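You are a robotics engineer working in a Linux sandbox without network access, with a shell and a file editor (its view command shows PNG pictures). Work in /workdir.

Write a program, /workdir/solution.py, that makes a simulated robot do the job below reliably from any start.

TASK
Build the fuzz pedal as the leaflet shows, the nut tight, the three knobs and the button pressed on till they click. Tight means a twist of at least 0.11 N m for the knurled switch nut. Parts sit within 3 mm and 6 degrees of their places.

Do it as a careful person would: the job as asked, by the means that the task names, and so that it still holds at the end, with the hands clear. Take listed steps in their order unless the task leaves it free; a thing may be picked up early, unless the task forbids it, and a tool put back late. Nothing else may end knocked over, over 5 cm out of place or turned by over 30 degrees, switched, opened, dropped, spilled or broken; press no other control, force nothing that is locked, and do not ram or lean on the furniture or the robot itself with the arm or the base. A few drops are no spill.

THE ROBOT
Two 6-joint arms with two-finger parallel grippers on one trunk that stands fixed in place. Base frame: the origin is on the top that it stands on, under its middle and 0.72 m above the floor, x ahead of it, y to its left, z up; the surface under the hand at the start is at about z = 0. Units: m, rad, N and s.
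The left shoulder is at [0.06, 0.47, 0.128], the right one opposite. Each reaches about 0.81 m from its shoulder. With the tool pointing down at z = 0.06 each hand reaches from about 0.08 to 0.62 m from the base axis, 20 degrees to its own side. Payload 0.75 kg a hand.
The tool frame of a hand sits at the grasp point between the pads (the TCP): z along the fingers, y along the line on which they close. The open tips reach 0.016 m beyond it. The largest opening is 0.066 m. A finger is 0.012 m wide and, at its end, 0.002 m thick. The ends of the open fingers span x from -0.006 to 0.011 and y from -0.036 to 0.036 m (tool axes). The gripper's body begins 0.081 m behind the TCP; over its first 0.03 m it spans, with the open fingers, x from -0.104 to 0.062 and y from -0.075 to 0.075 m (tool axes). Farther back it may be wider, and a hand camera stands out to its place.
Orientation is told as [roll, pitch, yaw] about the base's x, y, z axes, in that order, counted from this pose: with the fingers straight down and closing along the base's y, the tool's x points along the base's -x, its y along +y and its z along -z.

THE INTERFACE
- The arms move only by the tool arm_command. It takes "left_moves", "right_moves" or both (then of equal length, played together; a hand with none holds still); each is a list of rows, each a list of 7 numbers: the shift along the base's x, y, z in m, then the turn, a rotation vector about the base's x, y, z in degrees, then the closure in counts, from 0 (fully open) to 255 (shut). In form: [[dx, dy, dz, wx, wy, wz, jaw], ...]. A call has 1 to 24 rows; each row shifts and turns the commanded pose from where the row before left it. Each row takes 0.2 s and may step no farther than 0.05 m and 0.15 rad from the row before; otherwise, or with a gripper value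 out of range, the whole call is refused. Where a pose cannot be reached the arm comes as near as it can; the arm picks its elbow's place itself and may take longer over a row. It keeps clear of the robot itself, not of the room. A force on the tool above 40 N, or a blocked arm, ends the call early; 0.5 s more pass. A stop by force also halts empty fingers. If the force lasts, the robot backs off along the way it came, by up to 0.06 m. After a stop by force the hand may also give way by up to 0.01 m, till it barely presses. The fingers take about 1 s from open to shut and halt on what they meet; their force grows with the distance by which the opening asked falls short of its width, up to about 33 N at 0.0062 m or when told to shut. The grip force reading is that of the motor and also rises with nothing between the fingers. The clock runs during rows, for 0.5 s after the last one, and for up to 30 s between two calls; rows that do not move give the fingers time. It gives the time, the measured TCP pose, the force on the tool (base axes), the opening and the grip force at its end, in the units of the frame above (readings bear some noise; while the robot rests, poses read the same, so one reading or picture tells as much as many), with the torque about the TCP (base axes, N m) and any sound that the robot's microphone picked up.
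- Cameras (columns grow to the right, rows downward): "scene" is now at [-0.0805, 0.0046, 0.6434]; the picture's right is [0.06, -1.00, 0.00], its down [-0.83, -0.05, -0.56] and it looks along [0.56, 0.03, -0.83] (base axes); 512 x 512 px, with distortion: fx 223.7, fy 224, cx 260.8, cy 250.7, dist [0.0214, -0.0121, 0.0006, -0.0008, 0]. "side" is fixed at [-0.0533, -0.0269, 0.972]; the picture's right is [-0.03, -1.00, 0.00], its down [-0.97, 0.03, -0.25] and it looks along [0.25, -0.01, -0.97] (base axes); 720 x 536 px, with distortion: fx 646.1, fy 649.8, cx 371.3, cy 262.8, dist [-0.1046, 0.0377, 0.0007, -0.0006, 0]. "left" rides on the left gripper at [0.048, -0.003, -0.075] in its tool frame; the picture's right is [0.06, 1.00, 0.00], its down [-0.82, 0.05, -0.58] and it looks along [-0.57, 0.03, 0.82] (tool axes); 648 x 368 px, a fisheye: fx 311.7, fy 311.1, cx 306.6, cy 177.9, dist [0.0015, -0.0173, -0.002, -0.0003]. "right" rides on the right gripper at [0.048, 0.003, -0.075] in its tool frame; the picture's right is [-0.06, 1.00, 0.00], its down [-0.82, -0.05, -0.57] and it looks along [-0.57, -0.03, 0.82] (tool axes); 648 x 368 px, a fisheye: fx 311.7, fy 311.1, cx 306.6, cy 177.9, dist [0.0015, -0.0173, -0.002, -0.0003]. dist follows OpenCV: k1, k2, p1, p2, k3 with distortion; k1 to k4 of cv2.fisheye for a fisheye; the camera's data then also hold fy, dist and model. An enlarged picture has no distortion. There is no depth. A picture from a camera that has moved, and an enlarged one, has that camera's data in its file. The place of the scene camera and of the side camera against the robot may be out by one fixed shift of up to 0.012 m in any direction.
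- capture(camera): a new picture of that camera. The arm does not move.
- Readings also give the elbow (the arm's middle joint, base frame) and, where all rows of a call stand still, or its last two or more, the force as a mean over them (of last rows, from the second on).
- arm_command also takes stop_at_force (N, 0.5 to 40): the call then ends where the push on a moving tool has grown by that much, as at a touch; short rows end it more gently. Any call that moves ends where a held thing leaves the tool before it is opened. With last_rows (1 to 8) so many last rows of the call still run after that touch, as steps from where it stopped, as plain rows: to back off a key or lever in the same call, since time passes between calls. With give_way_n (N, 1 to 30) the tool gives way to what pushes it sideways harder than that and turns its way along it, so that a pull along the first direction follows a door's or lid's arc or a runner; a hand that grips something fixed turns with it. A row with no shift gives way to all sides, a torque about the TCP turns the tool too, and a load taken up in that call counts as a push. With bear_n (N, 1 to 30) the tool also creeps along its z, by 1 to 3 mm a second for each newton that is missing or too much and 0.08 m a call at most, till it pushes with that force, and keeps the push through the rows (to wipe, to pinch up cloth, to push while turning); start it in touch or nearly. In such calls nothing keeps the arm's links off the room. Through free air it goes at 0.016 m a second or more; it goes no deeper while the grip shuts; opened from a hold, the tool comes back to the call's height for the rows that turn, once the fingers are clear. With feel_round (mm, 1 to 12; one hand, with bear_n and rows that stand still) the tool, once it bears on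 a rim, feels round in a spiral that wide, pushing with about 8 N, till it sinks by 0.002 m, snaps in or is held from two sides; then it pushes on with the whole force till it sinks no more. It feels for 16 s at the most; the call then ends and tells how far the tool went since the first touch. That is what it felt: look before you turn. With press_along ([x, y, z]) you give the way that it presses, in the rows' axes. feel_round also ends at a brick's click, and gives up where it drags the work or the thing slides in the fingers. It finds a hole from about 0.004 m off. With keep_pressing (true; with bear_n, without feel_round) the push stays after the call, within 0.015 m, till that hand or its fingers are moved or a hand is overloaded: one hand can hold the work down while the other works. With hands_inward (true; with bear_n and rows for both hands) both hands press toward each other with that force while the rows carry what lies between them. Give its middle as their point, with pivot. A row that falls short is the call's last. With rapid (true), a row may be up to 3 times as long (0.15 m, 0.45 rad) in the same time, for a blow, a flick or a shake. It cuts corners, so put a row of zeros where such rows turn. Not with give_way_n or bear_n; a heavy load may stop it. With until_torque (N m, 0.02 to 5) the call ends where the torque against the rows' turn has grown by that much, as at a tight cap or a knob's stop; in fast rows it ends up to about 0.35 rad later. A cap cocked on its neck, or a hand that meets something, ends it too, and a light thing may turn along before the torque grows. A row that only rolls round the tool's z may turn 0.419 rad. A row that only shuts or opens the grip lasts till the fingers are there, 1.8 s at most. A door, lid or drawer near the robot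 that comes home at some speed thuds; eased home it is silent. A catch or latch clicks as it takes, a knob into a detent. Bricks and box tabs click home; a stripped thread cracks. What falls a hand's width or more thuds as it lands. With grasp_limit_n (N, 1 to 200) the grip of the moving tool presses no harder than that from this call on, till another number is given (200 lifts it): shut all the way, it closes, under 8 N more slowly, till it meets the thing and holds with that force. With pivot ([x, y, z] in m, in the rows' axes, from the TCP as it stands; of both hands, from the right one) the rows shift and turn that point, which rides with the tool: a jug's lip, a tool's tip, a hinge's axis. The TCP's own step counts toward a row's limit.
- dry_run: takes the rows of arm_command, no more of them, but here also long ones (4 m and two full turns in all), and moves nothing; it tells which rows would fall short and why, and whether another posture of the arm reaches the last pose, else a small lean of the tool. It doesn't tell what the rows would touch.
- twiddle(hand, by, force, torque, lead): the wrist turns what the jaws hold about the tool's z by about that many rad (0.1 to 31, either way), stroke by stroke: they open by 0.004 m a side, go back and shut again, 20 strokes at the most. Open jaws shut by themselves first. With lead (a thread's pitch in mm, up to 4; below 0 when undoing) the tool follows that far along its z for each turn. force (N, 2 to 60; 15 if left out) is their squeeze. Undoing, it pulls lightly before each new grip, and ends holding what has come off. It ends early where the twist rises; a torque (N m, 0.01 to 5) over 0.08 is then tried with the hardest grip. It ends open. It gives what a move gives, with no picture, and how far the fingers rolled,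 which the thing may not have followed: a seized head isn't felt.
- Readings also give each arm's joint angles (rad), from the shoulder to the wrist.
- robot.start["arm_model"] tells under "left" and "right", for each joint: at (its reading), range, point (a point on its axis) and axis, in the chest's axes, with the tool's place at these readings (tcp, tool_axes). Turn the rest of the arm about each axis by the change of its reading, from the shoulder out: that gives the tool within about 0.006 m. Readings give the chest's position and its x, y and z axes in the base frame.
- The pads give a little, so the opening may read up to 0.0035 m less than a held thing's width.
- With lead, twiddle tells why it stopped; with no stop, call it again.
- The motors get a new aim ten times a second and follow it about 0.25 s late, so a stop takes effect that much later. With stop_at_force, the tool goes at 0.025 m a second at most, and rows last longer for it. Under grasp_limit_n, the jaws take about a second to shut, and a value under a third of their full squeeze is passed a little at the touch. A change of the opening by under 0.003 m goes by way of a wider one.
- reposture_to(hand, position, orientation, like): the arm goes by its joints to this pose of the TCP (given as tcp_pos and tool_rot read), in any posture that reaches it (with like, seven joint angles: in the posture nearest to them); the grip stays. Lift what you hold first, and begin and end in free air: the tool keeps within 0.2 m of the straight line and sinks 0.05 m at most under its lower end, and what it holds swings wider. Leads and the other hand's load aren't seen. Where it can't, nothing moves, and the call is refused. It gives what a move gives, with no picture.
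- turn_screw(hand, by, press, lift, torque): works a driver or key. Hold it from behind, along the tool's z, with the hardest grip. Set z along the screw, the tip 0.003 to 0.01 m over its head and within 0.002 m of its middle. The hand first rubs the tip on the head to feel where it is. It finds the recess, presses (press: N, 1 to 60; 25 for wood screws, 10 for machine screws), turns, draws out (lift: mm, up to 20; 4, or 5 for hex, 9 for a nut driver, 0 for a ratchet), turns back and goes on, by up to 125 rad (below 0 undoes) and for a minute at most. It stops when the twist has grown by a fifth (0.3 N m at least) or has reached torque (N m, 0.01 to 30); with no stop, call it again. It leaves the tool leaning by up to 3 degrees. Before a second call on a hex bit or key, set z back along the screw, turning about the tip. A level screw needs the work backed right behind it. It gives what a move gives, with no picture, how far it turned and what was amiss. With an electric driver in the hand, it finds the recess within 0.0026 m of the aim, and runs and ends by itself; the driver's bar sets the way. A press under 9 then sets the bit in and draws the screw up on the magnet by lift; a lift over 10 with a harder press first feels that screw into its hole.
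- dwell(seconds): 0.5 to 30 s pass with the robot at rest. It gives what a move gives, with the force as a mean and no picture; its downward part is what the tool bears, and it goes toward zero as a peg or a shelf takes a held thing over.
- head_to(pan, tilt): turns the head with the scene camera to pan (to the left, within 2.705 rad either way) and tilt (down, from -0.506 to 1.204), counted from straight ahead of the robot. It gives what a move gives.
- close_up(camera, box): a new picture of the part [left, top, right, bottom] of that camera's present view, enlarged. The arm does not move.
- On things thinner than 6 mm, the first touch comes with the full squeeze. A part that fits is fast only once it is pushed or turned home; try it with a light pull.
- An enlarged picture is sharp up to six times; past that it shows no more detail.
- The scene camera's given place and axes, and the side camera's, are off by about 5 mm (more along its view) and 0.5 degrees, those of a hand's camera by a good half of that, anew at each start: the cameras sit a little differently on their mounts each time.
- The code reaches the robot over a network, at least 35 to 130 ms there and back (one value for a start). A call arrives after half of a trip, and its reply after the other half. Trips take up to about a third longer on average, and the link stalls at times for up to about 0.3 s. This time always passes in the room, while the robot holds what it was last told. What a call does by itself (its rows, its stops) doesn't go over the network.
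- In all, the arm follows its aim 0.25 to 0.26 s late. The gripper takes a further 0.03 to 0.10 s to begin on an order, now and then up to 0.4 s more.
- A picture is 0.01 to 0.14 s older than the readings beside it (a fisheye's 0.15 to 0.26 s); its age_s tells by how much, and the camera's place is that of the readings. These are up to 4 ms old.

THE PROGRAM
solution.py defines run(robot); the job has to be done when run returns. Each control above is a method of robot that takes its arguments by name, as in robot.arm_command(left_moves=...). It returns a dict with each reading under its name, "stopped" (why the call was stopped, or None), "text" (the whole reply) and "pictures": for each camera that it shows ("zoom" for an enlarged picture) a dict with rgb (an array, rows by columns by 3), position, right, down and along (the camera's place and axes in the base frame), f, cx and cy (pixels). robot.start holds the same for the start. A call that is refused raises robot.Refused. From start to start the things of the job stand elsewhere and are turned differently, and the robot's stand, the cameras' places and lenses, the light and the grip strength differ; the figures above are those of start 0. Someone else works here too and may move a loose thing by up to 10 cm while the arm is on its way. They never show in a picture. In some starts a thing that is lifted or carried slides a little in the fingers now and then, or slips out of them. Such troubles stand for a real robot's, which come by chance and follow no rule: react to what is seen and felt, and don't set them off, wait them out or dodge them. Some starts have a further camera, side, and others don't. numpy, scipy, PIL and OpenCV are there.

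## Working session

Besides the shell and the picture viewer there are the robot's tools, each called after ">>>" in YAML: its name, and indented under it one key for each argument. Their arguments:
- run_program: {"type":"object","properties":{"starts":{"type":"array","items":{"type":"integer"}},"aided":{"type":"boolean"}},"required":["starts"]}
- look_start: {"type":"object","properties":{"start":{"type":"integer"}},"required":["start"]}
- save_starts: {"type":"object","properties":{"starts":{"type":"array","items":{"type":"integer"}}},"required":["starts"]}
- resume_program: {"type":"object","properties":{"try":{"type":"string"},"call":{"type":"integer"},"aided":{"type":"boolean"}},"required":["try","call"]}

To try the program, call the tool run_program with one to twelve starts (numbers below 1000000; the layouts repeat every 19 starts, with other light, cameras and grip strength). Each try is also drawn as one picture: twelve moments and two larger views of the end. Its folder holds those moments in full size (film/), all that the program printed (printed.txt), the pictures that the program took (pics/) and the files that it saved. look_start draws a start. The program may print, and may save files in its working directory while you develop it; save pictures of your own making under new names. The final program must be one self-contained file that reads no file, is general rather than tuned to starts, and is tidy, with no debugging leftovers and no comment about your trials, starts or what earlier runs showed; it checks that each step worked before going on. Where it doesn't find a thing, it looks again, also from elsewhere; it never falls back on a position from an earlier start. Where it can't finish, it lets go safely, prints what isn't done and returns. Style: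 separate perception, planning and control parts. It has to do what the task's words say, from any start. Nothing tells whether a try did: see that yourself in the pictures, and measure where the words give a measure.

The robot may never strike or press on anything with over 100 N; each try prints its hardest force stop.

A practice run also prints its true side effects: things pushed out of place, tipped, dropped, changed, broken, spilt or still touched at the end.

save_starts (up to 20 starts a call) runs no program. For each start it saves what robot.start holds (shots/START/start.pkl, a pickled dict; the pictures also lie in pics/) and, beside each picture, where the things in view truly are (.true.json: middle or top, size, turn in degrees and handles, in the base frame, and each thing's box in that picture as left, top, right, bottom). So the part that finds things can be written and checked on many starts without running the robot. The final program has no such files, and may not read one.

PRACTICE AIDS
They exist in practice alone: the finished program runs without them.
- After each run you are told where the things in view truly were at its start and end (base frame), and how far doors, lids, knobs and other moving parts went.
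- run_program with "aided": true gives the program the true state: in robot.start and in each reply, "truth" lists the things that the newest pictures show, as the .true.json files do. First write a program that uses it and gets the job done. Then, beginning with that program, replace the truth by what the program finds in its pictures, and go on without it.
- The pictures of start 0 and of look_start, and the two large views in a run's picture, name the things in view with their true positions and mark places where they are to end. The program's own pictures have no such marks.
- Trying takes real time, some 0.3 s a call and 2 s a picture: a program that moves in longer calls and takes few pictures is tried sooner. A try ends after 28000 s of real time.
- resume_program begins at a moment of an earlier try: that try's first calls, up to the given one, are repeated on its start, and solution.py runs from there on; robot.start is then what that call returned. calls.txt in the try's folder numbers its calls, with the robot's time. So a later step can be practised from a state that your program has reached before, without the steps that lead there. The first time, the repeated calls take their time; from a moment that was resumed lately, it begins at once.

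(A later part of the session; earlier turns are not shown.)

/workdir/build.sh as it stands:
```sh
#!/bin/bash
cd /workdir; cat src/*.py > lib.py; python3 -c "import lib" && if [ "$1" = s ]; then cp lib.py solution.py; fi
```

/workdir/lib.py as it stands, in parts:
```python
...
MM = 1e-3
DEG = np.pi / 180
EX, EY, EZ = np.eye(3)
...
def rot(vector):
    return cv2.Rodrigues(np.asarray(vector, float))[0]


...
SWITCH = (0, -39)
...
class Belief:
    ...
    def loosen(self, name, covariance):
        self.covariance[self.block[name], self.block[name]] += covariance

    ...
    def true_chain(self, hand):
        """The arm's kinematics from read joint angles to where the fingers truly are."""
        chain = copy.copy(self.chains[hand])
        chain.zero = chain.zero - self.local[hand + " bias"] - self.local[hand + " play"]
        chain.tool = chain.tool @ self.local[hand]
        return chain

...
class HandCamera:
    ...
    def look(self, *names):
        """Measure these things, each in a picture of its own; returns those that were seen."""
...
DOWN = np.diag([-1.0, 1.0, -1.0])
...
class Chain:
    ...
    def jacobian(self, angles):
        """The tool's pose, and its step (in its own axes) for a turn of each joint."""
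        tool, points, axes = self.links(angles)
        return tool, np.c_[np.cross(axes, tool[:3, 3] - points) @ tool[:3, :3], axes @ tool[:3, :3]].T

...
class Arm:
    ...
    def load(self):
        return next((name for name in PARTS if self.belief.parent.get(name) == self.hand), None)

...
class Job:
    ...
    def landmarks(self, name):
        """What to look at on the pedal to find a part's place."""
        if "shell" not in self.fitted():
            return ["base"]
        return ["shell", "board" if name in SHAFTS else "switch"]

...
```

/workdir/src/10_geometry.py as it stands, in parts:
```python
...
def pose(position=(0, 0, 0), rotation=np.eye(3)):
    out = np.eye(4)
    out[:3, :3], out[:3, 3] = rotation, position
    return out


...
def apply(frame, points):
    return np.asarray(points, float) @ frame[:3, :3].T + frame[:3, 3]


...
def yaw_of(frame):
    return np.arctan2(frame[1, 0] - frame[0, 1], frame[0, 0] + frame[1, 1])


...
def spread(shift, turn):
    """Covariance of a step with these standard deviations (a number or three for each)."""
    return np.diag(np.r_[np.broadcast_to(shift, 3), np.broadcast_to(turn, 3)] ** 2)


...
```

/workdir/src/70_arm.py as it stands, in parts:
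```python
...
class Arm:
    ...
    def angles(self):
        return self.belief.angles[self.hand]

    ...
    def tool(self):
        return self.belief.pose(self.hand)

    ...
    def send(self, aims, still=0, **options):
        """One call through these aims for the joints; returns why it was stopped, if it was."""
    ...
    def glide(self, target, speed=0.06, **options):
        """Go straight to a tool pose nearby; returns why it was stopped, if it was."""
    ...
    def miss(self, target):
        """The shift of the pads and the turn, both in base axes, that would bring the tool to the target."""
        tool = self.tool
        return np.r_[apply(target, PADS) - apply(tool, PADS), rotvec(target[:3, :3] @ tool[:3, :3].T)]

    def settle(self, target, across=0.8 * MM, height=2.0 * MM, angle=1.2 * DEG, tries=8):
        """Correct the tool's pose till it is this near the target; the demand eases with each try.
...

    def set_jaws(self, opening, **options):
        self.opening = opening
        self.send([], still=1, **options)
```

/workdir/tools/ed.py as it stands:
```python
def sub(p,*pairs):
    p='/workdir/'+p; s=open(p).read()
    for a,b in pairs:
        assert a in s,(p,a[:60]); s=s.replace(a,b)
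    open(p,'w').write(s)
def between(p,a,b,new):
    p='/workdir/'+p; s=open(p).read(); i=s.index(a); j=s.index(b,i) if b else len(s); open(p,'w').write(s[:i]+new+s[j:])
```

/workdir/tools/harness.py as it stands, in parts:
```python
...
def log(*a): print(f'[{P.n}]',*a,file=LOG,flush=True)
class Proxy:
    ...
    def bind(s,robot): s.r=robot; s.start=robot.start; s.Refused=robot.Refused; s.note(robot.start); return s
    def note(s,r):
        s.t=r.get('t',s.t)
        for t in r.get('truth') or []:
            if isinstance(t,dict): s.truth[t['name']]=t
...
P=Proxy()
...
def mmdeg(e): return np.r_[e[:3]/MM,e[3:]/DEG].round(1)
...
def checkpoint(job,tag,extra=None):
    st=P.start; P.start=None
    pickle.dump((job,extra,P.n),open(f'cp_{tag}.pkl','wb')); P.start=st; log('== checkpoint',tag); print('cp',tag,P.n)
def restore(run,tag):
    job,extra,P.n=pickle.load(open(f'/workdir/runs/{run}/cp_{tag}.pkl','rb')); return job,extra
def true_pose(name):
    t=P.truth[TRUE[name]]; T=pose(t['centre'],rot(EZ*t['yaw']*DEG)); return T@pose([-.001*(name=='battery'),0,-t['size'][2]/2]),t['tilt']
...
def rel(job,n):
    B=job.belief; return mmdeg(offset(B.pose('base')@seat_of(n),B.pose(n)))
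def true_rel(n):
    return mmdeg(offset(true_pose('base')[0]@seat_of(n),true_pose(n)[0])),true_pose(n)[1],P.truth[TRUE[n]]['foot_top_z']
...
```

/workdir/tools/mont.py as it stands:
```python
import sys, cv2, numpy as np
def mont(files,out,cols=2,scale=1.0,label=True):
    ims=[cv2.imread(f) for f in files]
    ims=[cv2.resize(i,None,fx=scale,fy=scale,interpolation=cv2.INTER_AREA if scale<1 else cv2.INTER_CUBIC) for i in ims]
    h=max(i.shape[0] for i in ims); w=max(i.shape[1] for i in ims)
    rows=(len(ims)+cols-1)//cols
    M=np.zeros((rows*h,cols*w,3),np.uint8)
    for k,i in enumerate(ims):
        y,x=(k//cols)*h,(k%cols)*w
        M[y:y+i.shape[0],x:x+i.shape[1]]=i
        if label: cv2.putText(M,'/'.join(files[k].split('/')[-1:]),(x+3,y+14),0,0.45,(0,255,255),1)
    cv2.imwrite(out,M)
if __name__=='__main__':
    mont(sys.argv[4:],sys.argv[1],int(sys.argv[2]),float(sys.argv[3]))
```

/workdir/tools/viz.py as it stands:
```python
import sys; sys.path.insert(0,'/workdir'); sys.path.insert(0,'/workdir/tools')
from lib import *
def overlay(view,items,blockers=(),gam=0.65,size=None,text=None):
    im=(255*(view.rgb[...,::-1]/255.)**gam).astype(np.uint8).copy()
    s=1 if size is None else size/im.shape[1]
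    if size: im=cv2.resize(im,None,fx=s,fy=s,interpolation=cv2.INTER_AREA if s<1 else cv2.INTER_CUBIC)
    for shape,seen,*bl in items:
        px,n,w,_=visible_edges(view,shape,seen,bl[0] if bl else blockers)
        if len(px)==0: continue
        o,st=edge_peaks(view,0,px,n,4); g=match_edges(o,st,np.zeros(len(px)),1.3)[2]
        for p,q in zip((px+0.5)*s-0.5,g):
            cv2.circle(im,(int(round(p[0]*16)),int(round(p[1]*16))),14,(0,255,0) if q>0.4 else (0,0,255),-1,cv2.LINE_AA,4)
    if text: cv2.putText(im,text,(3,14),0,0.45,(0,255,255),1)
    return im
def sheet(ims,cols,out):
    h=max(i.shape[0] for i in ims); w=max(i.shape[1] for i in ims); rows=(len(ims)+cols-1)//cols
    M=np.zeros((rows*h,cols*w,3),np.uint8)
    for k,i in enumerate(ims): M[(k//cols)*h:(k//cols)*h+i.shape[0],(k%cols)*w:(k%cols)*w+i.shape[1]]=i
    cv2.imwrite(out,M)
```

```bash
cd /workdir; ls runs/013_start7 runs/013_start7/film | head -60; tail -32 runs/013_start7/log.txt | cut -c1-220; cat start0/pics/000_scene.json | head -c 600; ls start0/pics shots/0 shots/0/pics
```

```text
runs/013_start7:
calls.txt
cp_nut_lined.pkl
cp_nut_on.pkl
cp_washer.pkl
film
film.png
log.txt
ov
pics
printed.txt
solution.py

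runs/013_start7/film:
00_129s.png
01_136s.png
02_143s.png
03_152s.png
04_160s.png
05_169s.png
06_169s.png
07_179s.png
08_189s.png
09_200s.png
10_211s.png
11_219s.png
[153]    fit switch 0.00 0 chi 0 f1673 innov [-1.1  0.   0.3 -0.   0.4 -0. ] sd [0.4 0.3 0.5 0.2 0.2 0.2] 0.0s
[154] t=204  l 2 [-2.8 -1.2 -3.4]  p [216.4  52.8  80.3] F [-0.2, 1.3, 2.0] Tz 0.02 w 18.9 33.2  
[155] t=205  l 2 [ 1.7 -0.3 -0.2]  p [216.1  53.2  78.4] F [-3.9, 8.1, -0.2] Tz -0.01 w 18.9 32.8  
[156] t=206  l 2 [ 1.6 -0.9  1.8]  p [216.9  53.   78.6] F [-4.9, 12.1, -1.3] Tz 0.04 w 18.9 32.7  
[157] t=207  l 2 [ 0.6 -0.2  1.8]  p [217.2  52.2  80.8] F [-5.9, 11.6, -1.7] Tz 0.06 w 18.9 33.5  
[157] lined up [ 0.2  0.8 25.9  0.2 -0.6 45.2]
[157] == checkpoint nut_lined
[158] t=208  l 2 [ -0.2   1.7 -13. ]  p [218.9  52.3  71.8] F [0.8, -1.8, 5.1] Tz 0.02 w 18.9 33.2  
[159] t=209  l 2 [-3.5  0.1  0.3]  p [216.2  52.8  70. ] F [-2.6, 7.2, -0.1] Tz 0.03 w 18.9 33.2  
[159] step [ 0.9  1.6 14.9 -0.3 -0.4 45. ]
[160] t=210  l 2 [ 2.1 -0.8 -5.1]  p [216.4  50.9  67.5] F [0.2, -1.1, 4.5] Tz -0.07 w 18.9 33.2  
[161] t=211  l 2 [ 1.5  1.1 -0.4]  p [216.8  51.4  66.7] F [-0.2, -0.9, 7.1] Tz -0.06 w 18.9 33.1  
[161] step [-0.6  1.1 11.5 -0.1 -0.  44.9]
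[162] t=212  l 2 [ 1.1  0.6 -4.7]  p [218.7  52.8  61.9] F [1.3, -3.7, 8.2] Tz -0.04 w 18.9 32.8  
[163] t=213  l 2 [-0.8 -1.7  2.6]  p [218.7  52.8  61.9] F [-0.7, 3.2, 3.0] Tz 0.05 w 18.9 32.8  
[163] step [ 0.7 -0.6  6.7  0.3  0.  45.3]
[164] t=214  l 2 [-0.2 -2.3 -1.7]  p [218.6  52.6  61.8] F [-4.9, 15.1, 4.3] Tz 0.02 w 18.9 32.4  
[165] t=214  l 2 [-1.9  1.6 -3.6]  p [218.6  52.5  61.8] F [0.4, 1.5, 12.8] Tz 0.0 w 18.9 32.7  
[165] step [ 0.5 -0.6  6.6 -0.2 -0.  45.4]
[166]    fit shell 0.82 166 chi 0 f497 innov [ 0.3 -0.2  0.  -0.1  0.   0.5] sd [1.8 1.6 0.9 0.3 0.3 1. ] 0.2s
[167]    fit switch 0.81 16 chi 2 f1769 innov [-0.2 -0.2 -0.5  0.2 -0.1 -0.1] sd [0.3 0.3 0.4 0.2 0.2 0.2] 0.0s
[168]    fit nut 0.86 89 chi 1 f1752 innov [-0.   0.  -0.7 -0.1 -0.1 -0. ] sd [0.7 0.7 0.7 2.  2.  4.7] 0.1s
[168] down [ 0.2 -0.   5.8 -0.4 -0.1 44.8] (array([ 0.3, -0. ,  6.5,  0. ,  0. , 51. ]), 0, [0.042, 0.05])
[169] t=217  l 1 [0. 0. 0.]  p [218.7  52.5  61.8] F [-0.2, 1.8, -0.1] Tz 0.01 w 26.2 0.1  
[170] t=219  l 6 [ 1.1 -2.1 54.3]  p [218.7  51.1  97.6] F [0.9, -1.9, -7.2] Tz 0.04 w 26.2 0.1  
[171]    fit shell 0.86 199 chi 0 f550 innov [-0.1 -0.3 -0.4 -0.  -0.  -0. ] sd [1.8 1.3 0.9 0.2 0.3 1. ] 0.2s
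[172]    fit switch 0.87 18 chi 1 f1675 innov [-0.1 -0.1 -0.5  0.1 -0.1 -0. ] sd [0.4 0.3 0.5 0.2 0.2 0.2] 0.0s
[173]    fit nut 0.81 131 chi 0 f1476 innov [ 0.3  0.1 -0.4 -0.1 -0.3  0. ] sd [1.7 1.6 4.2 3.5 3.5 5.9] 0.3s
[173] released [ 0.1 -0.1  5.7 -0.4 -0.4 44.8] (array([ 0.3, -0. ,  6.5,  0. ,  0. , 51. ]), 0, [0.042, 0.05])
[173] == checkpoint nut_on
[173]    calib left bias [-1.  7. -4. -1. -5. -5.] flange [ 2.  -0.4  0.1  0.   0.   0. ] sd [0.5 0.5 1.5 0.1 0.2 0.2] cam [ 49.6  -4.4 -79.4]
[173]    calib right bias [ 15.   7.  -1. -38. -13.  46.] flange [0.7 0.7 0.6 0.1 0.  0. ] sd [1.4 1.8 1.7 0.2 0.2 0.2] cam [ 45.6   6.3 -75.8]
{"position": [-0.0805, 0.0046, 0.6434], "right": [0.0577, -0.9983, 0.0], "down": [-0.8281, -0.0479, -0.5585], "along": [0.5576, 0.0322, -0.8295], "f": 223.7, "cx": 260.8, "cy": 250.7, "fy": 224.0, "dist": [0.0214, -0.0121, 0.0006, -0.0008, 0], "model": "radial", "age_s": 0.048}shots/0:
pics
start.pkl

shots/0/pics:
000_left.json
000_left.png
000_left.true.json
000_right.json
000_right.png
000_right.true.json
000_scene.json
000_scene.png
000_scene.true.json
000_side.json
000_side.png
000_side.true.json

start0/pics:
000_left.json
000_left.png
000_right.json
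000_right.png
000_scene.json
000_scene.png
000_side.json
000_side.png
```

View /workdir/start0/pics/000_scene.png

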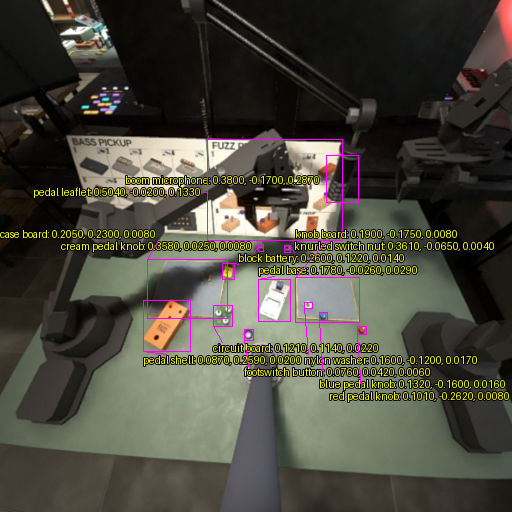

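```bash
cd /workdir; grep -n -i twiddle runs/012_start7/log.txt | cut -c1-600; cat runs/012_start7/printed.txt | tail -8; python3 - <<'E'
import json
for t in json.load(open('shots/7/pics/000_scene.true.json')) if isinstance(json.load(open('shots/7/pics/000_scene.true.json')),list) else json.load(open('shots/7/pics/000_scene.true.json')).items(): print(str(t)[:330])
E
```

```text
85:[136] t=324 twiddle l 0  {'hand': 'left', 'by': 12, 'force': 15, 'lead': 1.0, 'torque': 0.15} p [216.6  53.6  55.8] F [1.3, -5.1, 0.4] Tz 0.01 w 66.1 0.1  fingers rolled: 2.321 | strokes: 5
90:[137] twiddled [-0.4  0.8  4.4 -1.1  0.5  3.6] (array([ -0.7,   0. ,   6.5,   0. ,   0. , -57. ]), 0, [0.042, 0.05])
92:[138] t=398 twiddle l 0  {'hand': 'left', 'by': 12, 'force': 15, 'lead': 1.0, 'torque': 0.15} p [224.2  53.2  51.2] F [-1.3, 3.6, 1.5] Tz 0.02 w 0.0 2.2 the grip shut on nothing fingers rolled: 0.733 | strokes: 3 | stopped: the grip shut on nothing
97:[139] twiddled [-0.4  0.8  4.4 -1.1  0.5  3.6] (array([0.7, 1. , 6.5, 0. , 0. , 4. ]), 0, [0.042, 0.05])
99:[140] t=401 twiddle l 0  {'hand': 'left', 'by': 12, 'force': 15, 'lead': 1.0, 'torque': 0.15} p [224.1  53.1  51.2] F [-0.4, 3.8, 1.1] Tz 0.04 w 0.0 1.7 the jaws are shut, and hold nothing fingers rolled: 0.0 | strokes: 0 | stopped: the jaws are shut, and hold nothing
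104:[141] twiddled [-0.4  0.8  4.4 -1.1  0.5  3.6] (array([ 0.6, -0. ,  6.5,  0. ,  0. ,  4. ]), 0, [0.042, 0.05])
cp washer 112
cp nut_lined 131
cp nut_on 135
('time_s', 0.0)
('things', [{'name': 'pedal base', 'centre': [0.178, 0.052, 0.029], 'size': [0.058, 0.112, 0.058], 'yaw': 90.0, 'tilt': 0, 'foot_top_z': [0.0, 0.058], 'box': [247, 252, 273, 294]}, {'name': 'block battery', 'centre': [0.088, 0.135, 0.009], 'size': [0.048, 0.026, 0.017], 'yaw': -50.0, 'tilt': 0, 'foot_top_z': [0.0, 0.017], 'box':
```

```bash
cd /workdir; python3 - <<'E'
import sys; sys.path.insert(0,'tools')
from ed import *
sub('src/70_arm.py',('''    def set_jaws(self''','''    def roll(self, angle, step=0.4, **options):
        """Turn the last joint alone; a positive angle is clockwise for one who looks along the fingers."""
        sense = np.sign(self.chain.jacobian(self.angles)[1][5, 5])
        count = int(np.ceil(abs(angle) / step))
        turns = sense * angle * np.arange(1, count + 1) / count
        return self.send([self.aim + (0, 0, 0, 0, 0, turn) for turn in turns], **options)

    def set_jaws(self'''))
E
./build.sh; cat > solution.py <<'E'
import sys; sys.path.insert(0,'/workdir/tools')
from harness import *
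def relook(job,arm,name,tag):
    job.belief.loosen('base',spread(np.array([2,2,0])*MM,np.array([0,0,4])*DEG)); job.belief.loosen(name,spread(np.array([.3,.3,1])*MM,1*DEG))
    arm.camera.look(*job.landmarks(name),name); log(tag,rel(job,name),true_rel(name),'base',true_pose('base')[0][:2,3]*1000,P.truth['pedal base']['yaw'],'q6',arm.angles[5])
def run(robot):
    P.bind(robot); job,hand=restore('013_start7','nut_on'); B=job.belief; arm=job.arms[hand]
    chain=B.true_chain(hand); sense=np.sign(chain.jacobian(arm.angles)[1][5,5]); log('sense',sense)
    def over(h):
        p=apply(B.pose('base'),np.array([*SWITCH,0])*MM); p[2]=B.pose('nut')[2,3]+0.0015+0.016+h
        return pose(p,rot(yaw_of(arm.tool@pose(rotation=DOWN))*EZ)@DOWN)
    arm.opening=30
    arm.glide(over(0.025),still=1)
    arm.roll(-2.75-sense*arm.angles[5],still=1)
    relook(job,arm,'nut','above')
    arm.glide(over(0.002),still=1)
    for k in range(4):
        arm.settle(over(0),0.8*MM,1.3*MM,1*DEG,tries=4); log('miss',mmdeg(arm.miss(over(0))))
        arm.set_jaws(0,grasp_limit_n=15)
        arm.roll(5.5,until_torque=0.1,**({'bear_n':3} if k==0 else {}))
        arm.set_jaws(30)
        arm.roll(-2.75-sense*arm.angles[5],still=1)
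        relook(job,arm,'nut','stroke')
        checkpoint(job,f's{k}',hand)
E
```

```text
(no output)
```

>>> resume_program:
  try: "runs/013_start7"
  call: 173
  aided: true

```text
start 7: the program ran to its end; ended at 286 s after 46 calls; force stops 0; side effects: none; picture: runs/014_start7/film.png
truly, at the start (base frame, m): pedal base middle [0.178, 0.052, 0.029], turned 90.0 degrees; block battery middle [0.088, 0.135, 0.009], turned -50.0 degrees; circuit board middle [0.408, 0.085, 0.017], turned -43.0 degrees; pedal shell middle [0.386, 0.374, 0.022], turned 46.0 degrees; nylon washer middle [0.26, -0.07, 0.017], turned -90.0 degrees; knurled switch nut middle [0.348, 0.004, 0.004], turned -123.0 degrees; footswitch button middle [0.363, -0.078, 0.011], turned 101.0 degrees; blue pedal knob middle [0.202, -0.136, 0.008], turned 125.0 degrees; red pedal knob middle [0.212, 0.119, 0.008], turned -166.0 degrees; cream pedal knob middle [0.297, -0.262, 0.008], turned 99.0 degrees; boom microphone middle [0.48, -0.12, 0.287], turned 90.0 degrees; knob board middle [0.29, -0.125, 0.008], turned -90.0 degrees; case board middle [0.345, 0.278, 0.008], turned -110.0 degrees; pedal leaflet middle [0.604, 0.03, 0.133], turned -90.0 degrees; pickup leaflet middle [0.604, 0.455, 0.133], turned -90.0 degrees
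truly, at the end (base frame, m): pedal base middle [0.187, 0.057, 0.029], turned 90.0 degrees; circuit board middle [0.157, 0.056, 0.028], turned 92.0 degrees; pedal shell middle [0.188, 0.056, 0.019], turned 92.0 degrees; nylon washer middle [0.226, 0.057, 0.035], turned -53.0 degrees; knurled switch nut middle [0.226, 0.057, 0.043], turned -1.0 degrees; footswitch button middle [0.363, -0.078, 0.011], turned 101.0 degrees; blue pedal knob middle [0.202, -0.136, 0.008], turned 125.0 degrees; red pedal knob middle [0.212, 0.119, 0.008], turned -166.0 degrees; cream pedal knob middle [0.297, -0.262, 0.008], turned 99.0 degrees; knob board middle [0.29, -0.125, 0.008], turned -90.0 degrees; case board middle [0.345, 0.278, 0.008], turned -110.0 degrees; pedal leaflet middle [0.604, 0.03, 0.133], turned -90.0 degrees; boom microphone middle [0.48, -0.12, 0.287], turned 90.0 degrees
cp s0 190
cp s1 201
cp s2 211
cp s3 219
```

```bash
cd /workdir; grep -v "  fit" runs/014_start7/log.txt | cut -c1-260
```

```text
[173] sense -1.0
[174] t=221  l 5 [  0.1   2.9 -13.1]  p [219.4  51.9  88.5] F [5.3, -15.2, -1.0] Tz 0.01 w 30.0 0.0  
[175] t=223  l 9 [ 0.1  0.2 -0. ]  p [217.7  55.3  93.5] F [-4.3, 9.9, -2.4] Tz -0.02 w 30.0 0.0  
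[178] above [ 0.  -0.1  5.6 -0.1  0.4 44.9] (array([ 0.3, -0. ,  6.5,  0. ,  0. , 48. ]), 0, [0.042, 0.05]) base [178.  54.] 91.0 q6 2.777702872007718
[179] t=227  l 6 [  0.1   3.  -37.3]  p [219.   55.3  63.6] F [0.2, -3.0, 4.5] Tz -0.04 w 30.0 0.1  
[180] t=228  l 2 [-0.9  2.1 -2.6]  p [218.   57.8  58.9] F [-1.1, 2.1, 1.4] Tz -0.04 w 30.0 0.1  
[181] t=228  l 2 [ 0.1 -0.5  2.1]  p [218.1  58.4  58.8] F [-4.1, 7.7, 0.2] Tz -0.1 w 30.0 0.1  
[182] t=230  l 2 [-0.  -1.   2.1]  p [217.5  58.8  60. ] F [-3.8, 9.1, -1.1] Tz -0.03 w 30.0 0.1  
[183] t=230  l 2 [-0.5 -2.6  0.9]  p [218.   56.2  61.7] F [-2.9, 10.2, 0.9] Tz 0.01 w 30.0 0.2  
[183] miss [ 0.1  1.3 -0.7 -0.5 -0.3 -0. ]
[184] t=232  l 1 [0. 0. 0.] {'grasp_limit_n': 15} p [217.9  56.   61.7] F [-3.5, 10.9, 0.4] Tz 0.02 w 20.2 13.1  
[185] t=236  l 14 [-0.1  0.   0. ] {'until_torque': 0.1, 'bear_n': 3} p [217.8  54.6  53.6] F [-4.6, 13.4, 7.1] Tz 0.12 w 19.3 15.3  
[186] t=237  l 1 [0. 0. 0.]  p [218.6  54.9  53.8] F [0.5, -0.4, -0.2] Tz 0.02 w 30.3 0.2  
[187] t=241  l 15 [ 0.1 -0.  -0. ]  p [210.4  45.4  51.7] F [2.2, -13.8, 6.5] Tz -0.05 w 30.2 0.1  
[190] stroke [-0.3  0.2  5.1 -0.1 -0.1 44.9] (array([ -0.4,  -0. ,   6.5,   0. ,   0. , 130. ]), 0, [0.042, 0.05]) base [180.  55.] 92.0 q6 2.7251568877423993
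[190] == checkpoint s0
[191] t=243  l 5 [ 8.8 13.3 10.1]  p [224.7  66.6  51.9] F [5.6, -14.8, -2.3] Tz 0.04 w 30.3 0.1  
[192] t=245  l 5 [-6.2 -7.5  8.5]  p [220.4  63.4  55.5] F [1.5, -2.8, -5.0] Tz -0.02 w 30.3 0.0  
[193] t=246  l 2 [-1.3 -3.   4.8]  p [219.1  60.1  59.4] F [0.7, -1.5, -8.2] Tz -0.09 w 30.3 0.2  
[194] t=247  l 2 [ 2.5 -0.   0.9]  p [219.4  58.5  61.5] F [-0.7, -1.4, -7.9] Tz -0.01 w 30.3 0.0  
[194] miss [ 0.1  0.8 -1.2 -0.1 -0.3 -0. ]
[195] t=248  l 1 [0. 0. 0.] {'grasp_limit_n': 15} p [219.7  58.6  62.6] F [1.9, -3.4, -0.1] Tz -0.01 w 19.8 12.6  
[196] t=254  l 14 [-0.1  0.  -0. ] {'until_torque': 0.1} p [223.2  57.7  63.4] F [6.9, -14.7, -3.4] Tz 0.01 w 19.3 15.8  
[197] t=255  l 1 [0. 0. 0.]  p [223.3  57.7  63.3] F [1.0, 0.8, -0.2] Tz 0.04 w 30.3 0.1  
[198] t=259  l 15 [ 0.1 -0.   0. ]  p [221.4  55.7  65.8] F [5.4, -13.8, -1.4] Tz 0.04 w 30.3 0.1  
[201] stroke [-0.4  0.3  4.3 -0.1  0.1 45. ] (array([   0.3,   -0. ,    5.5,    0. ,    0. , -173. ]), 0, [0.041, 0.049]) base [183.  56.] 91.0 q6 2.7331608292763203
[201] == checkpoint s1
[202] t=260  l 2 [  2.1   6.1 -16.2]  p [222.9  62.1  59.9] F [0.3, -2.9, 4.4] Tz 0.06 w 30.3 0.1  
[203] t=261  l 2 [-0.7 -4.   1.2]  p [222.   61.2  58.8] F [-2.6, 8.1, 1.9] Tz 0.03 w 30.3 0.0  
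[204] t=262  l 2 [0.3 0.5 0.6]  p [222.8  61.3  58. ] F [-3.8, 11.4, 0.8] Tz 0.01 w 30.3 0.1  
[204] miss [-0.1 -0.8  1.5 -0.3  0.3  0. ]
[205] t=264  l 1 [0. 0. 0.] {'grasp_limit_n': 15} p [222.7  61.1  58. ] F [-1.6, 4.4, 2.0] Tz -0.02 w 19.8 12.4  
[206] t=269  l 14 [-0.1  0.  -0. ] {'until_torque': 0.1} p [222.8  59.7  56. ] F [4.2, -9.1, 3.8] Tz -0.02 w 19.6 15.1  
[207] t=271  l 1 [0. 0. 0.]  p [222.8  59.7  56. ] F [0.2, -0.5, -0.4] Tz -0.03 w 30.5 0.0  
[208] t=274  l 15 [ 0.1 -0.   0. ]  p [223.8  59.   54.3] F [4.9, -10.2, 0.7] Tz 0.04 w 30.5 0.0  
[211] stroke [-0.4  0.3  3.4 -0.1  0.1 45. ] (array([  -0.7,    0. ,    4.5,    0. ,    0. , -136. ]), 0, [0.04, 0.048]) base [185.  57.] 91.0 q6 2.7324068852828867
[211] == checkpoint s2
[212] t=276  l 2 [2.5 0.4 7.4]  p [225.   59.5  58.5] F [6.4, -15.9, -1.9] Tz -0.03 w 30.5 0.2  
[212] miss [-0.3  0.3  0.1  0.  -0.1 -0. ]
[213] t=277  l 1 [0. 0. 0.] {'grasp_limit_n': 15} p [225.3  59.7  59.1] F [5.6, -13.9, 0.6] Tz 0.05 w 19.9 12.4  
[214] t=281  l 14 [-0.1  0.  -0. ] {'until_torque': 0.1} p [225.2  59.7  60.2] F [5.3, -11.5, -2.4] Tz -0.01 w 19.9 12.4  
[215] t=282  l 1 [0. 0. 0.]  p [225.2  59.7  60.2] F [0.4, 1.5, -0.8] Tz 0.0 w 29.9 0.1  
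[216] t=286  l 15 [ 0.1 -0.   0. ]  p [226.4  59.5  60. ] F [5.3, -10.6, -0.7] Tz -0.04 w 29.9 0.0  
[219] stroke [-0.4  0.3  2.5 -0.1  0.2 45.1] (array([  0. ,   0. ,   3.5,   0. ,   0. , -91. ]), 0, [0.039, 0.047]) base [187.  57.] 90.0 q6 2.7215741570443526
[219] == checkpoint s3
```

```bash
cd /workdir; cat > solution.py <<'E'
import sys; sys.path.insert(0,'/workdir/tools')
from harness import *
def relook(job,arm,name,tag):
    job.belief.loosen('base',spread(np.array([2,2,0])*MM,np.array([0,0,4])*DEG)); job.belief.loosen(name,spread(np.array([.3,.3,1])*MM,1*DEG))
    arm.camera.look(*job.landmarks(name),name); log(tag,rel(job,name),true_rel(name),'base',true_pose('base')[0][:2,3]*1000,P.truth['pedal base']['yaw'],'q6',arm.angles[5])
def run(robot):
    P.bind(robot); job,hand=restore('014_start7','s3'); B=job.belief; arm=job.arms[hand]
    sense=-1
    def over(h):
        p=apply(B.pose('base'),np.array([*SWITCH,0])*MM); p[2]=B.pose('nut')[2,3]+0.002+0.016+h
        return pose(p,rot(yaw_of(arm.tool@pose(rotation=DOWN))*EZ)@DOWN)
    for k in range(2):
        arm.settle(over(0),0.8*MM,1.3*MM,1*DEG,tries=4); log('miss',mmdeg(arm.miss(over(0))))
        arm.set_jaws(0,grasp_limit_n=15)
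        arm.roll(5.5,until_torque=0.1)
        arm.set_jaws(30)
        arm.roll(-2.75-sense*arm.angles[5],still=1)
        relook(job,arm,'nut','stroke')
    arm.settle(over(0),0.8*MM,1.3*MM,1*DEG,tries=4); log('miss',mmdeg(arm.miss(over(0))))
    checkpoint(job,'near',hand)
    arm.set_jaws(0,grasp_limit_n=15)
    arm.roll(2.5,until_torque=0.1)
    y0=P.truth['pedal shell']['yaw']
    for k in range(12):
        arm.roll(0.25,0.125,still=2)
        P.capture(camera=hand)
        log('   nut',P.truth['knurled switch nut']['yaw'],P.truth['knurled switch nut']['foot_top_z'],'shell',P.truth['pedal shell']['yaw'],'lag',round((arm.aim-arm.angles)[5],4))
        if abs(P.truth['pedal shell']['yaw']-y0)>20: break
    arm.set_jaws(30)
E
```

```text
(no output)
```

>>> resume_program:
  try: "runs/014_start7"
  call: 219
  aided: true

```text
start 7: the program ran to its end; ended at 338 s after 52 calls; force stops 0; side effects: none; picture: runs/015_start7/film.png
truly, at the start (base frame, m): pedal base middle [0.178, 0.052, 0.029], turned 90.0 degrees; block battery middle [0.088, 0.135, 0.009], turned -50.0 degrees; circuit board middle [0.408, 0.085, 0.017], turned -43.0 degrees; pedal shell middle [0.386, 0.374, 0.022], turned 46.0 degrees; nylon washer middle [0.26, -0.07, 0.017], turned -90.0 degrees; knurled switch nut middle [0.348, 0.004, 0.004], turned -123.0 degrees; footswitch button middle [0.363, -0.078, 0.011], turned 101.0 degrees; blue pedal knob middle [0.202, -0.136, 0.008], turned 125.0 degrees; red pedal knob middle [0.212, 0.119, 0.008], turned -166.0 degrees; cream pedal knob middle [0.297, -0.262, 0.008], turned 99.0 degrees; boom microphone middle [0.48, -0.12, 0.287], turned 90.0 degrees; knob board middle [0.29, -0.125, 0.008],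 turned -90.0 degrees; case board middle [0.345, 0.278, 0.008], turned -110.0 degrees; pedal leaflet middle [0.604, 0.03, 0.133], turned -90.0 degrees; pickup leaflet middle [0.604, 0.455, 0.133], turned -90.0 degrees
truly, at the end (base frame, m): pedal base middle [0.194, 0.06, 0.029], turned 84.0 degrees; circuit board middle [0.165, 0.062, 0.028], turned 86.0 degrees; pedal shell middle [0.195, 0.059, 0.019], turned 86.0 degrees; nylon washer middle [0.233, 0.056, 0.035], turned -70.0 degrees; knurled switch nut middle [0.233, 0.056, 0.04], turned 171.0 degrees; footswitch button middle [0.363, -0.078, 0.011], turned 101.0 degrees; blue pedal knob middle [0.202, -0.136, 0.008], turned 125.0 degrees; red pedal knob middle [0.212, 0.119, 0.008], turned -166.0 degrees; cream pedal knob middle [0.297, -0.262, 0.008], turned 99.0 degrees; knob board middle [0.29, -0.125, 0.008], turned -90.0 degrees; case board middle [0.345, 0.278, 0.008], turned -110.0 degrees; pedal leaflet middle [0.604, 0.03, 0.133], turned -90.0 degrees; boom microphone middle [0.48, -0.12, 0.287], turned 90.0 degrees
cp near 244
```

```bash
cd /workdir; grep -v "  fit" runs/015_start7/log.txt | cut -c1-260
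```

```text
[220] t=284  l 2 [ 0.6  0.5 -9.5]  p [226.7  61.   54.3] F [-4.0, 8.4, 0.4] Tz 0.03 w 29.6 0.1  
[221] t=285  l 2 [ 0.3 -0.8  3.8]  p [226.3  61.2  56. ] F [-3.3, 6.8, -0.5] Tz 0.03 w 29.6 0.0  
[222] t=286  l 2 [ 2.8 -0.2  2.1]  p [227.6  61.9  55.7] F [-3.2, 6.7, -2.0] Tz 0.02 w 29.6 0.2  
[223] t=287  l 2 [-2.  -2.3  2.4]  p [227.9  59.6  59.9] F [-4.9, 10.0, -1.3] Tz 0.07 w 29.6 0.1  
[223] miss [-0.9  0.5 -1.7 -0.4 -0.1 -0. ]
[224] t=289  l 1 [0. 0. 0.] {'grasp_limit_n': 15} p [225.9  58.8  60.1] F [-3.0, 7.1, 0.9] Tz 0.02 w 20.0 12.8  
[225] t=292  l 14 [-0.1  0.  -0. ] {'until_torque': 0.1} p [227.4  56.7  59.4] F [2.5, -7.0, 2.3] Tz 0.0 w 20.0 13.0  
[226] t=294  l 1 [0. 0. 0.]  p [227.4  56.7  59.4] F [0.5, 0.5, -0.3] Tz 0.03 w 30.3 0.1  
[227] t=297  l 15 [ 0.1 -0.   0. ]  p [228.7  56.1  58.6] F [4.7, -10.1, 1.1] Tz -0.07 w 30.3 0.1  
[230] stroke [-0.3  0.3  1.8 -0.2  0.  45.1] (array([ 0.4, -0. ,  2.5,  0. ,  0. , -8. ]), 0, [0.038, 0.046]) base [187.  58.] 88.0 q6 2.7283463792007843
[231] t=299  l 2 [-2.1  1.8  1.3]  p [226.2  58.9  55.4] F [5.8, -14.6, -2.5] Tz 0.02 w 30.3 0.0  
[232] t=300  l 2 [ 1.5 -0.6  4.5]  p [226.3  60.4  55.8] F [1.0, -3.6, -7.0] Tz 0.03 w 30.3 0.1  
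[233] t=301  l 2 [ 0.6 -0.6  1.7]  p [226.5  60.4  58.2] F [0.6, -1.5, -6.8] Tz 0.05 w 30.3 0.0  
[233] miss [ 0.4 -0.6 -0.7 -0.3 -0.3 -0. ]
[234] t=302  l 1 [0. 0. 0.] {'grasp_limit_n': 15} p [226.9  59.9  59.7] F [0.3, 0.1, -0.9] Tz 0.02 w 19.7 12.8  
[235] t=306  l 14 [-0.1  0.  -0. ] {'until_torque': 0.1} p [228.3  58.7  61.1] F [3.9, -10.7, -3.3] Tz -0.02 w 19.5 15.4  
[236] t=308  l 1 [0. 0. 0.]  p [228.2  58.5  61.1] F [0.0, 0.7, -0.4] Tz 0.04 w 30.3 0.0  
[237] t=311  l 15 [ 0.1 -0.   0. ]  p [226.7  58.2  62.1] F [1.8, -3.1, -4.5] Tz -0.01 w 30.3 0.1  
[240] stroke [-0.5  0.2  0.8 -0.1  0.1 45.1] (array([ 0.1, -0.2,  1.5,  0. ,  0. , 50. ]), 0, [0.037, 0.045]) base [191.  59.] 84.0 q6 2.7413657990401066
[241] t=313  l 2 [  3.9   1.5 -14.8]  p [231.3  58.2  58.5] F [0.2, -1.6, 4.3] Tz -0.03 w 30.3 0.0  
[242] t=314  l 2 [-1.6  0.2 -2.1]  p [230.1  58.4  54.2] F [1.0, -2.5, 2.5] Tz 0.02 w 30.3 0.1  
[243] t=315  l 2 [ 2.9 -0.2  4.7]  p [229.9  60.   54.1] F [-2.8, 7.1, -1.4] Tz 0.1 w 30.3 0.1  
[244] t=316  l 2 [-0.2 -1.7  2.3]  p [230.7  58.5  57.9] F [-4.6, 11.2, -1.5] Tz 0.0 w 30.3 0.0  
[244] miss [-0.2  0.2 -1.4 -0.5 -0.4 -0. ]
[244] == checkpoint near
[245] t=317  l 1 [0. 0. 0.] {'grasp_limit_n': 15} p [230.7  58.4  58. ] F [-5.1, 10.2, -0.5] Tz 0.04 w 20.0 13.3  
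[246] t=320  l 7 [-0.  -0.2 -0. ] {'until_torque': 0.1} p [231.8  59.1  57.7] F [-4.3, 11.7, 0.1] Tz 0.06 w 19.7 12.3  
[247] t=321  l 4 [-0. -0.  0.]  p [231.3  58.6  57.6] F [-5.4, 13.7, -0.9] Tz 0.05 w 19.7 12.1  
[248]    nut -25.0 [0.037, 0.045] shell 89.0 lag 0.0038
[249] t=323  l 4 [-0.  0.  0.]  p [230.8  58.6  57.7] F [-3.4, 8.4, -1.6] Tz 0.06 w 19.7 16.4  
[250]    nut -40.0 [0.037, 0.045] shell 89.0 lag 0.0057
[251] t=324  l 4 [-0.  0.  0.]  p [230.8  58.3  57.5] F [1.7, -3.8, 2.2] Tz 0.1 w 19.7 16.6  
[252]    nut -54.0 [0.037, 0.045] shell 89.0 lag 0.0004
[253] t=326  l 4 [-0.  0.  0.]  p [230.1  57.9  57.1] F [1.6, -6.5, 1.4] Tz 0.03 w 19.6 15.4  
[254]    nut -73.0 [0.037, 0.045] shell 89.0 lag 0.0052
[255] t=327  l 4 [-0.  0.  0.]  p [230.2  57.6  57.1] F [3.4, -9.6, 4.3] Tz 0.08 w 19.6 15.2  
[256]    nut -87.0 [0.037, 0.045] shell 88.0 lag -0.0018
[257] t=328  l 4 [-0.  0.  0.]  p [229.8  57.9  56.9] F [3.4, -8.0, 3.7] Tz 0.14 w 19.6 15.9  
[258]    nut -102.0 [0.037, 0.045] shell 88.0 lag -0.0051
[259] t=330  l 4 [-0.  0.  0.]  p [229.8  58.   56.9] F [2.1, -7.2, 2.9] Tz 0.04 w 19.6 15.2  
[260]    nut -117.0 [0.037, 0.045] shell 88.0 lag -0.002
[261] t=331  l 4 [0. 0. 0.]  p [229.7  58.4  56.8] F [2.5, -8.1, 6.1] Tz 0.02 w 19.6 15.7  
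[262]    nut -131.0 [0.037, 0.045] shell 88.0 lag -0.0014
[263] t=333  l 4 [0. 0. 0.]  p [230.1  58.4  56.8] F [-2.8, 2.2, 0.1] Tz 0.02 w 19.6 15.0  
[264]    nut -146.0 [0.037, 0.045] shell 87.0 lag 0.0022
[265] t=334  l 4 [0. 0. 0.]  p [230.7  58.2  56.7] F [-0.7, 0.8, -1.2] Tz -0.04 w 19.6 15.6  
[266]    nut -160.0 [0.037, 0.045] shell 87.0 lag 0.0009
[267] t=336  l 4 [0. 0. 0.]  p [231.2  58.1  56.6] F [-1.1, 0.5, -2.1] Tz -0.01 w 19.6 15.1  
[268]    nut -175.0 [0.036, 0.044] shell 86.0 lag 0.0073
[269] t=337  l 4 [0. 0. 0.]  p [231.6  58.3  56.6] F [0.7, -3.4, 0.1] Tz 0.0 w 19.6 15.2  
[270]    nut 171.0 [0.036, 0.044] shell 86.0 lag 0.0009
[271] t=338  l 1 [0. 0. 0.]  p [231.8  58.   56.6] F [0.7, -2.0, 0.0] Tz -0.05 w 30.5 0.1  
```

```bash
cd /workdir; cat > solution.py <<'E'
import sys; sys.path.insert(0,'/workdir/tools')
from harness import *
def run(robot):
    P.bind(robot); job,hand=restore('015_start7','near'); B=job.belief; arm=job.arms[hand]; P.n=271
    arm.aim[5]-=5.5; arm.note(robot.start); arm.opening=30
    arm.roll(-5.5,still=1)
    arm.set_jaws(0,grasp_limit_n=15)
    checkpoint(job,'near',hand)
    P.capture(camera=hand)
    y0=P.truth['pedal shell']['yaw']
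    for k in range(22):
        arm.roll(0.2,0.1,still=2)
        T=[P.dwell(seconds=0.5)[hand+'_torque'][2] for _ in range(2)]
        P.capture(camera=hand)
        log('   nut',P.truth['knurled switch nut']['yaw'],P.truth['knurled switch nut']['foot_top_z'],'shell',P.truth['pedal shell']['yaw'],'lag',round((arm.aim-arm.angles)[5],4),arm.reply[hand+'_torque'][2],T)
        if abs(P.truth['pedal shell']['yaw']-y0)>25: break
    arm.set_jaws(30)
E
```

```text
(no output)
```

>>> resume_program:
  try: "runs/015_start7"
  call: 271
  aided: true

```text
start 7: the program ran to its end; ended at 373 s after 36 calls; force stops 0; side effects: none; picture: runs/016_start7/film.png
truly, at the start (base frame, m): pedal base middle [0.178, 0.052, 0.029], turned 90.0 degrees; block battery middle [0.088, 0.135, 0.009], turned -50.0 degrees; circuit board middle [0.408, 0.085, 0.017], turned -43.0 degrees; pedal shell middle [0.386, 0.374, 0.022], turned 46.0 degrees; nylon washer middle [0.26, -0.07, 0.017], turned -90.0 degrees; knurled switch nut middle [0.348, 0.004, 0.004], turned -123.0 degrees; footswitch button middle [0.363, -0.078, 0.011], turned 101.0 degrees; blue pedal knob middle [0.202, -0.136, 0.008], turned 125.0 degrees; red pedal knob middle [0.212, 0.119, 0.008], turned -166.0 degrees; cream pedal knob middle [0.297, -0.262, 0.008], turned 99.0 degrees; boom microphone middle [0.48, -0.12, 0.287], turned 90.0 degrees; knob board middle [0.29, -0.125, 0.008], turned -90.0 degrees; case board middle [0.345, 0.278, 0.008], turned -110.0 degrees; pedal leaflet middle [0.604, 0.03, 0.133], turned -90.0 degrees; pickup leaflet middle [0.604, 0.455, 0.133], turned -90.0 degrees
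truly, at the end (base frame, m): pedal base middle [0.199, 0.081, 0.029], turned 54.0 degrees; circuit board middle [0.174, 0.097, 0.028], turned 56.0 degrees; pedal shell middle [0.199, 0.08, 0.019], turned 56.0 degrees; nylon washer middle [0.23, 0.058, 0.035], turned -101.0 degrees; knurled switch nut middle [0.23, 0.058, 0.04], turned 106.0 degrees; footswitch button middle [0.363, -0.078, 0.011], turned 101.0 degrees; blue pedal knob middle [0.202, -0.136, 0.008], turned 125.0 degrees; red pedal knob middle [0.212, 0.119, 0.008], turned -166.0 degrees; cream pedal knob middle [0.297, -0.262, 0.008], turned 99.0 degrees; knob board middle [0.29, -0.125, 0.008], turned -90.0 degrees; case board middle [0.345, 0.278, 0.008], turned -110.0 degrees; pedal leaflet middle [0.604, 0.03, 0.133], turned -90.0 degrees; boom microphone middle [0.48, -0.12, 0.287], turned 90.0 degrees
cp near 273
```

```bash
cd /workdir; grep  "  nut\|click\|sound\|hear" runs/016_start7/log.txt | cut -c1-260
```

```text
[278]    nut 160.0 [0.036, 0.044] shell 88.0 lag 0.0195 0.0 [0.02, 0.0]
[282]    nut 149.0 [0.036, 0.044] shell 88.0 lag 0.0143 0.07 [0.03, 0.05]
[286]    nut 139.0 [0.036, 0.044] shell 88.0 lag 0.0145 0.01 [0.03, 0.04]
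[290]    nut 138.0 [0.036, 0.044] shell 88.0 lag 0.0116 0.05 [0.03, 0.07]
[294]    nut 138.0 [0.037, 0.045] shell 88.0 lag 0.0224 0.0 [0.01, 0.03]
[298]    nut 128.0 [0.038, 0.046] shell 78.0 lag 0.0183 0.02 [0.0, -0.04]
[302]    nut 117.0 [0.038, 0.046] shell 67.0 lag 0.0133 0.04 [-0.01, 0.06]
[306]    nut 106.0 [0.038, 0.046] shell 56.0 lag 0.0056 0.08 [0.14, 0.12]
```

```bash
cd /workdir; cat runs/016_start7/log.txt | grep -v dwell | cut -c1-200; ls runs/016_start7/pics | tail -20; python3 tools/mont.py v/a.jpg 2 0.8 $(ls runs/016_start7/pics/*left.png | tail -7 | head -6)
```

```text
[272] t=342  l 15 [ 0.1 -0.  -0. ]  p [232.4  56.6  55. ] F [3.7, -10.6, -0.2] Tz -0.05 w 30.5 0.1  
[273] t=343  l 1 [0. 0. 0.] {'grasp_limit_n': 15} p [231.9  57.6  54.2] F [2.9, -8.8, 0.2] Tz 0.02 w 20.0 12.2  
[273] == checkpoint near
[275] t=344  l 4 [ 0. -0. -0.]  p [231.9  57.7  54.2] F [3.0, -8.8, -0.1] Tz 0.0 w 20.0 12.6  
[278]    nut 160.0 [0.036, 0.044] shell 88.0 lag 0.0195 0.0 [0.02, 0.0]
[279] t=348  l 4 [ 0. -0. -0.]  p [231.9  57.9  54.2] F [3.8, -7.5, 0.8] Tz 0.07 w 20.0 12.3  
[282]    nut 149.0 [0.036, 0.044] shell 88.0 lag 0.0143 0.07 [0.03, 0.05]
[283] t=351  l 4 [ 0. -0. -0.]  p [232.1  58.9  54.1] F [-0.4, -2.2, 0.0] Tz 0.01 w 20.1 12.7  
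[286]    nut 139.0 [0.036, 0.044] shell 88.0 lag 0.0145 0.01 [0.03, 0.04]
[287] t=355  l 4 [ 0. -0. -0.]  p [232.3  58.9  54.2] F [1.1, -1.0, 0.4] Tz 0.05 w 20.1 13.1  
[290]    nut 138.0 [0.036, 0.044] shell 88.0 lag 0.0116 0.05 [0.03, 0.07]
[291] t=359  l 4 [ 0. -0. -0.]  p [231.9  59.9  54.8] F [-2.1, 6.4, -0.4] Tz 0.0 w 19.2 15.6  
[294]    nut 138.0 [0.037, 0.045] shell 88.0 lag 0.0224 0.0 [0.01, 0.03]
[295] t=362  l 4 [ 0. -0. -0.]  p [231.2  60.   56.2] F [-3.2, 8.0, -2.6] Tz 0.02 w 19.2 15.1  
[298]    nut 128.0 [0.038, 0.046] shell 78.0 lag 0.0183 0.02 [0.0, -0.04]
[299] t=366  l 4 [-0. -0. -0.]  p [231.3  59.5  56.2] F [-2.7, 5.1, -1.6] Tz 0.04 w 19.2 15.6  
[302]    nut 117.0 [0.038, 0.046] shell 67.0 lag 0.0133 0.04 [-0.01, 0.06]
[303] t=369  l 4 [-0. -0. -0.]  p [231.   59.   56.5] F [-1.8, 6.3, -3.0] Tz 0.08 w 19.2 15.1  
[306]    nut 106.0 [0.038, 0.046] shell 56.0 lag 0.0056 0.08 [0.14, 0.12]
[307] t=373  l 1 [0. 0. 0.]  p [230.9  58.8  56.5] F [0.4, -0.5, -0.7] Tz 0.03 w 30.3 0.1  
316_left.json
316_left.png
320_left.json
320_left.png
324_left.json
324_left.png
329_left.json
329_left.png
333_left.json
333_left.png
337_left.json
337_left.png
341_left.json
341_left.png
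345_left.json
345_left.png
350_left.json
350_left.png
```

View /workdir/v/a.jpg

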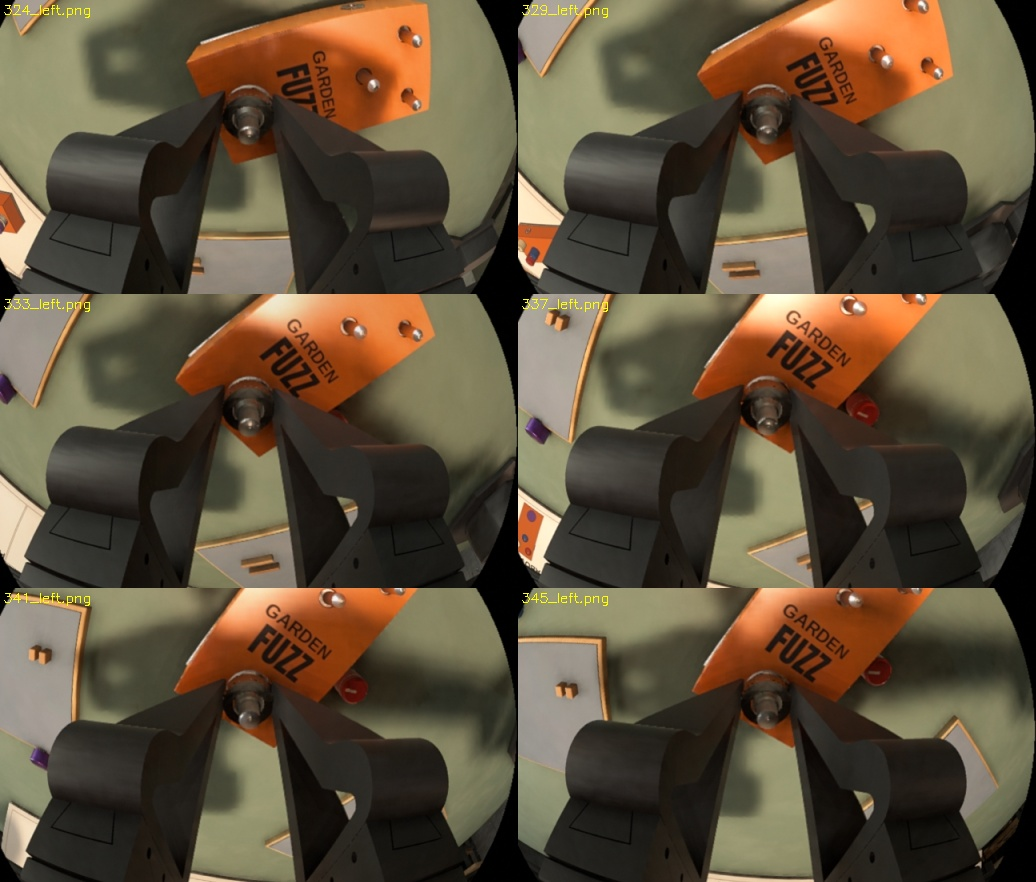

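```bash
cd /workdir; cat > solution.py <<'E'
import sys; sys.path.insert(0,'/workdir/tools')
from harness import *
def run(robot):
    P.bind(robot); job,hand=restore('016_start7','near'); B=job.belief; arm=job.arms[hand]
    def show(n=3):
        T=[P.dwell(seconds=0.5)[hand+'_torque'][2] for _ in range(n)]
        P.capture(camera=hand)
        log('   nut',P.truth['knurled switch nut']['yaw'],P.truth['knurled switch nut']['foot_top_z'],'shell',P.truth['pedal shell']['yaw'],'q6',round(arm.angles[5],4),arm.reply[hand+'_torque'][2],T)
    arm.set_jaws(0,grasp_limit_n=200); show()
    arm.send([],still=8,bear_n=12,keep_pressing=True); show()
    y0=P.truth['pedal shell']['yaw']
    arm.roll(0.9,0.04,bear_n=12,keep_pressing=True,until_torque=0.15); show(4)
    for k in range(8):
        arm.roll(0.03,0.03,still=2,bear_n=12,keep_pressing=True); show()
        if abs(P.truth['pedal shell']['yaw']-y0)>25: break
    arm.set_jaws(30); show()
E
```

```text
(no output)
```

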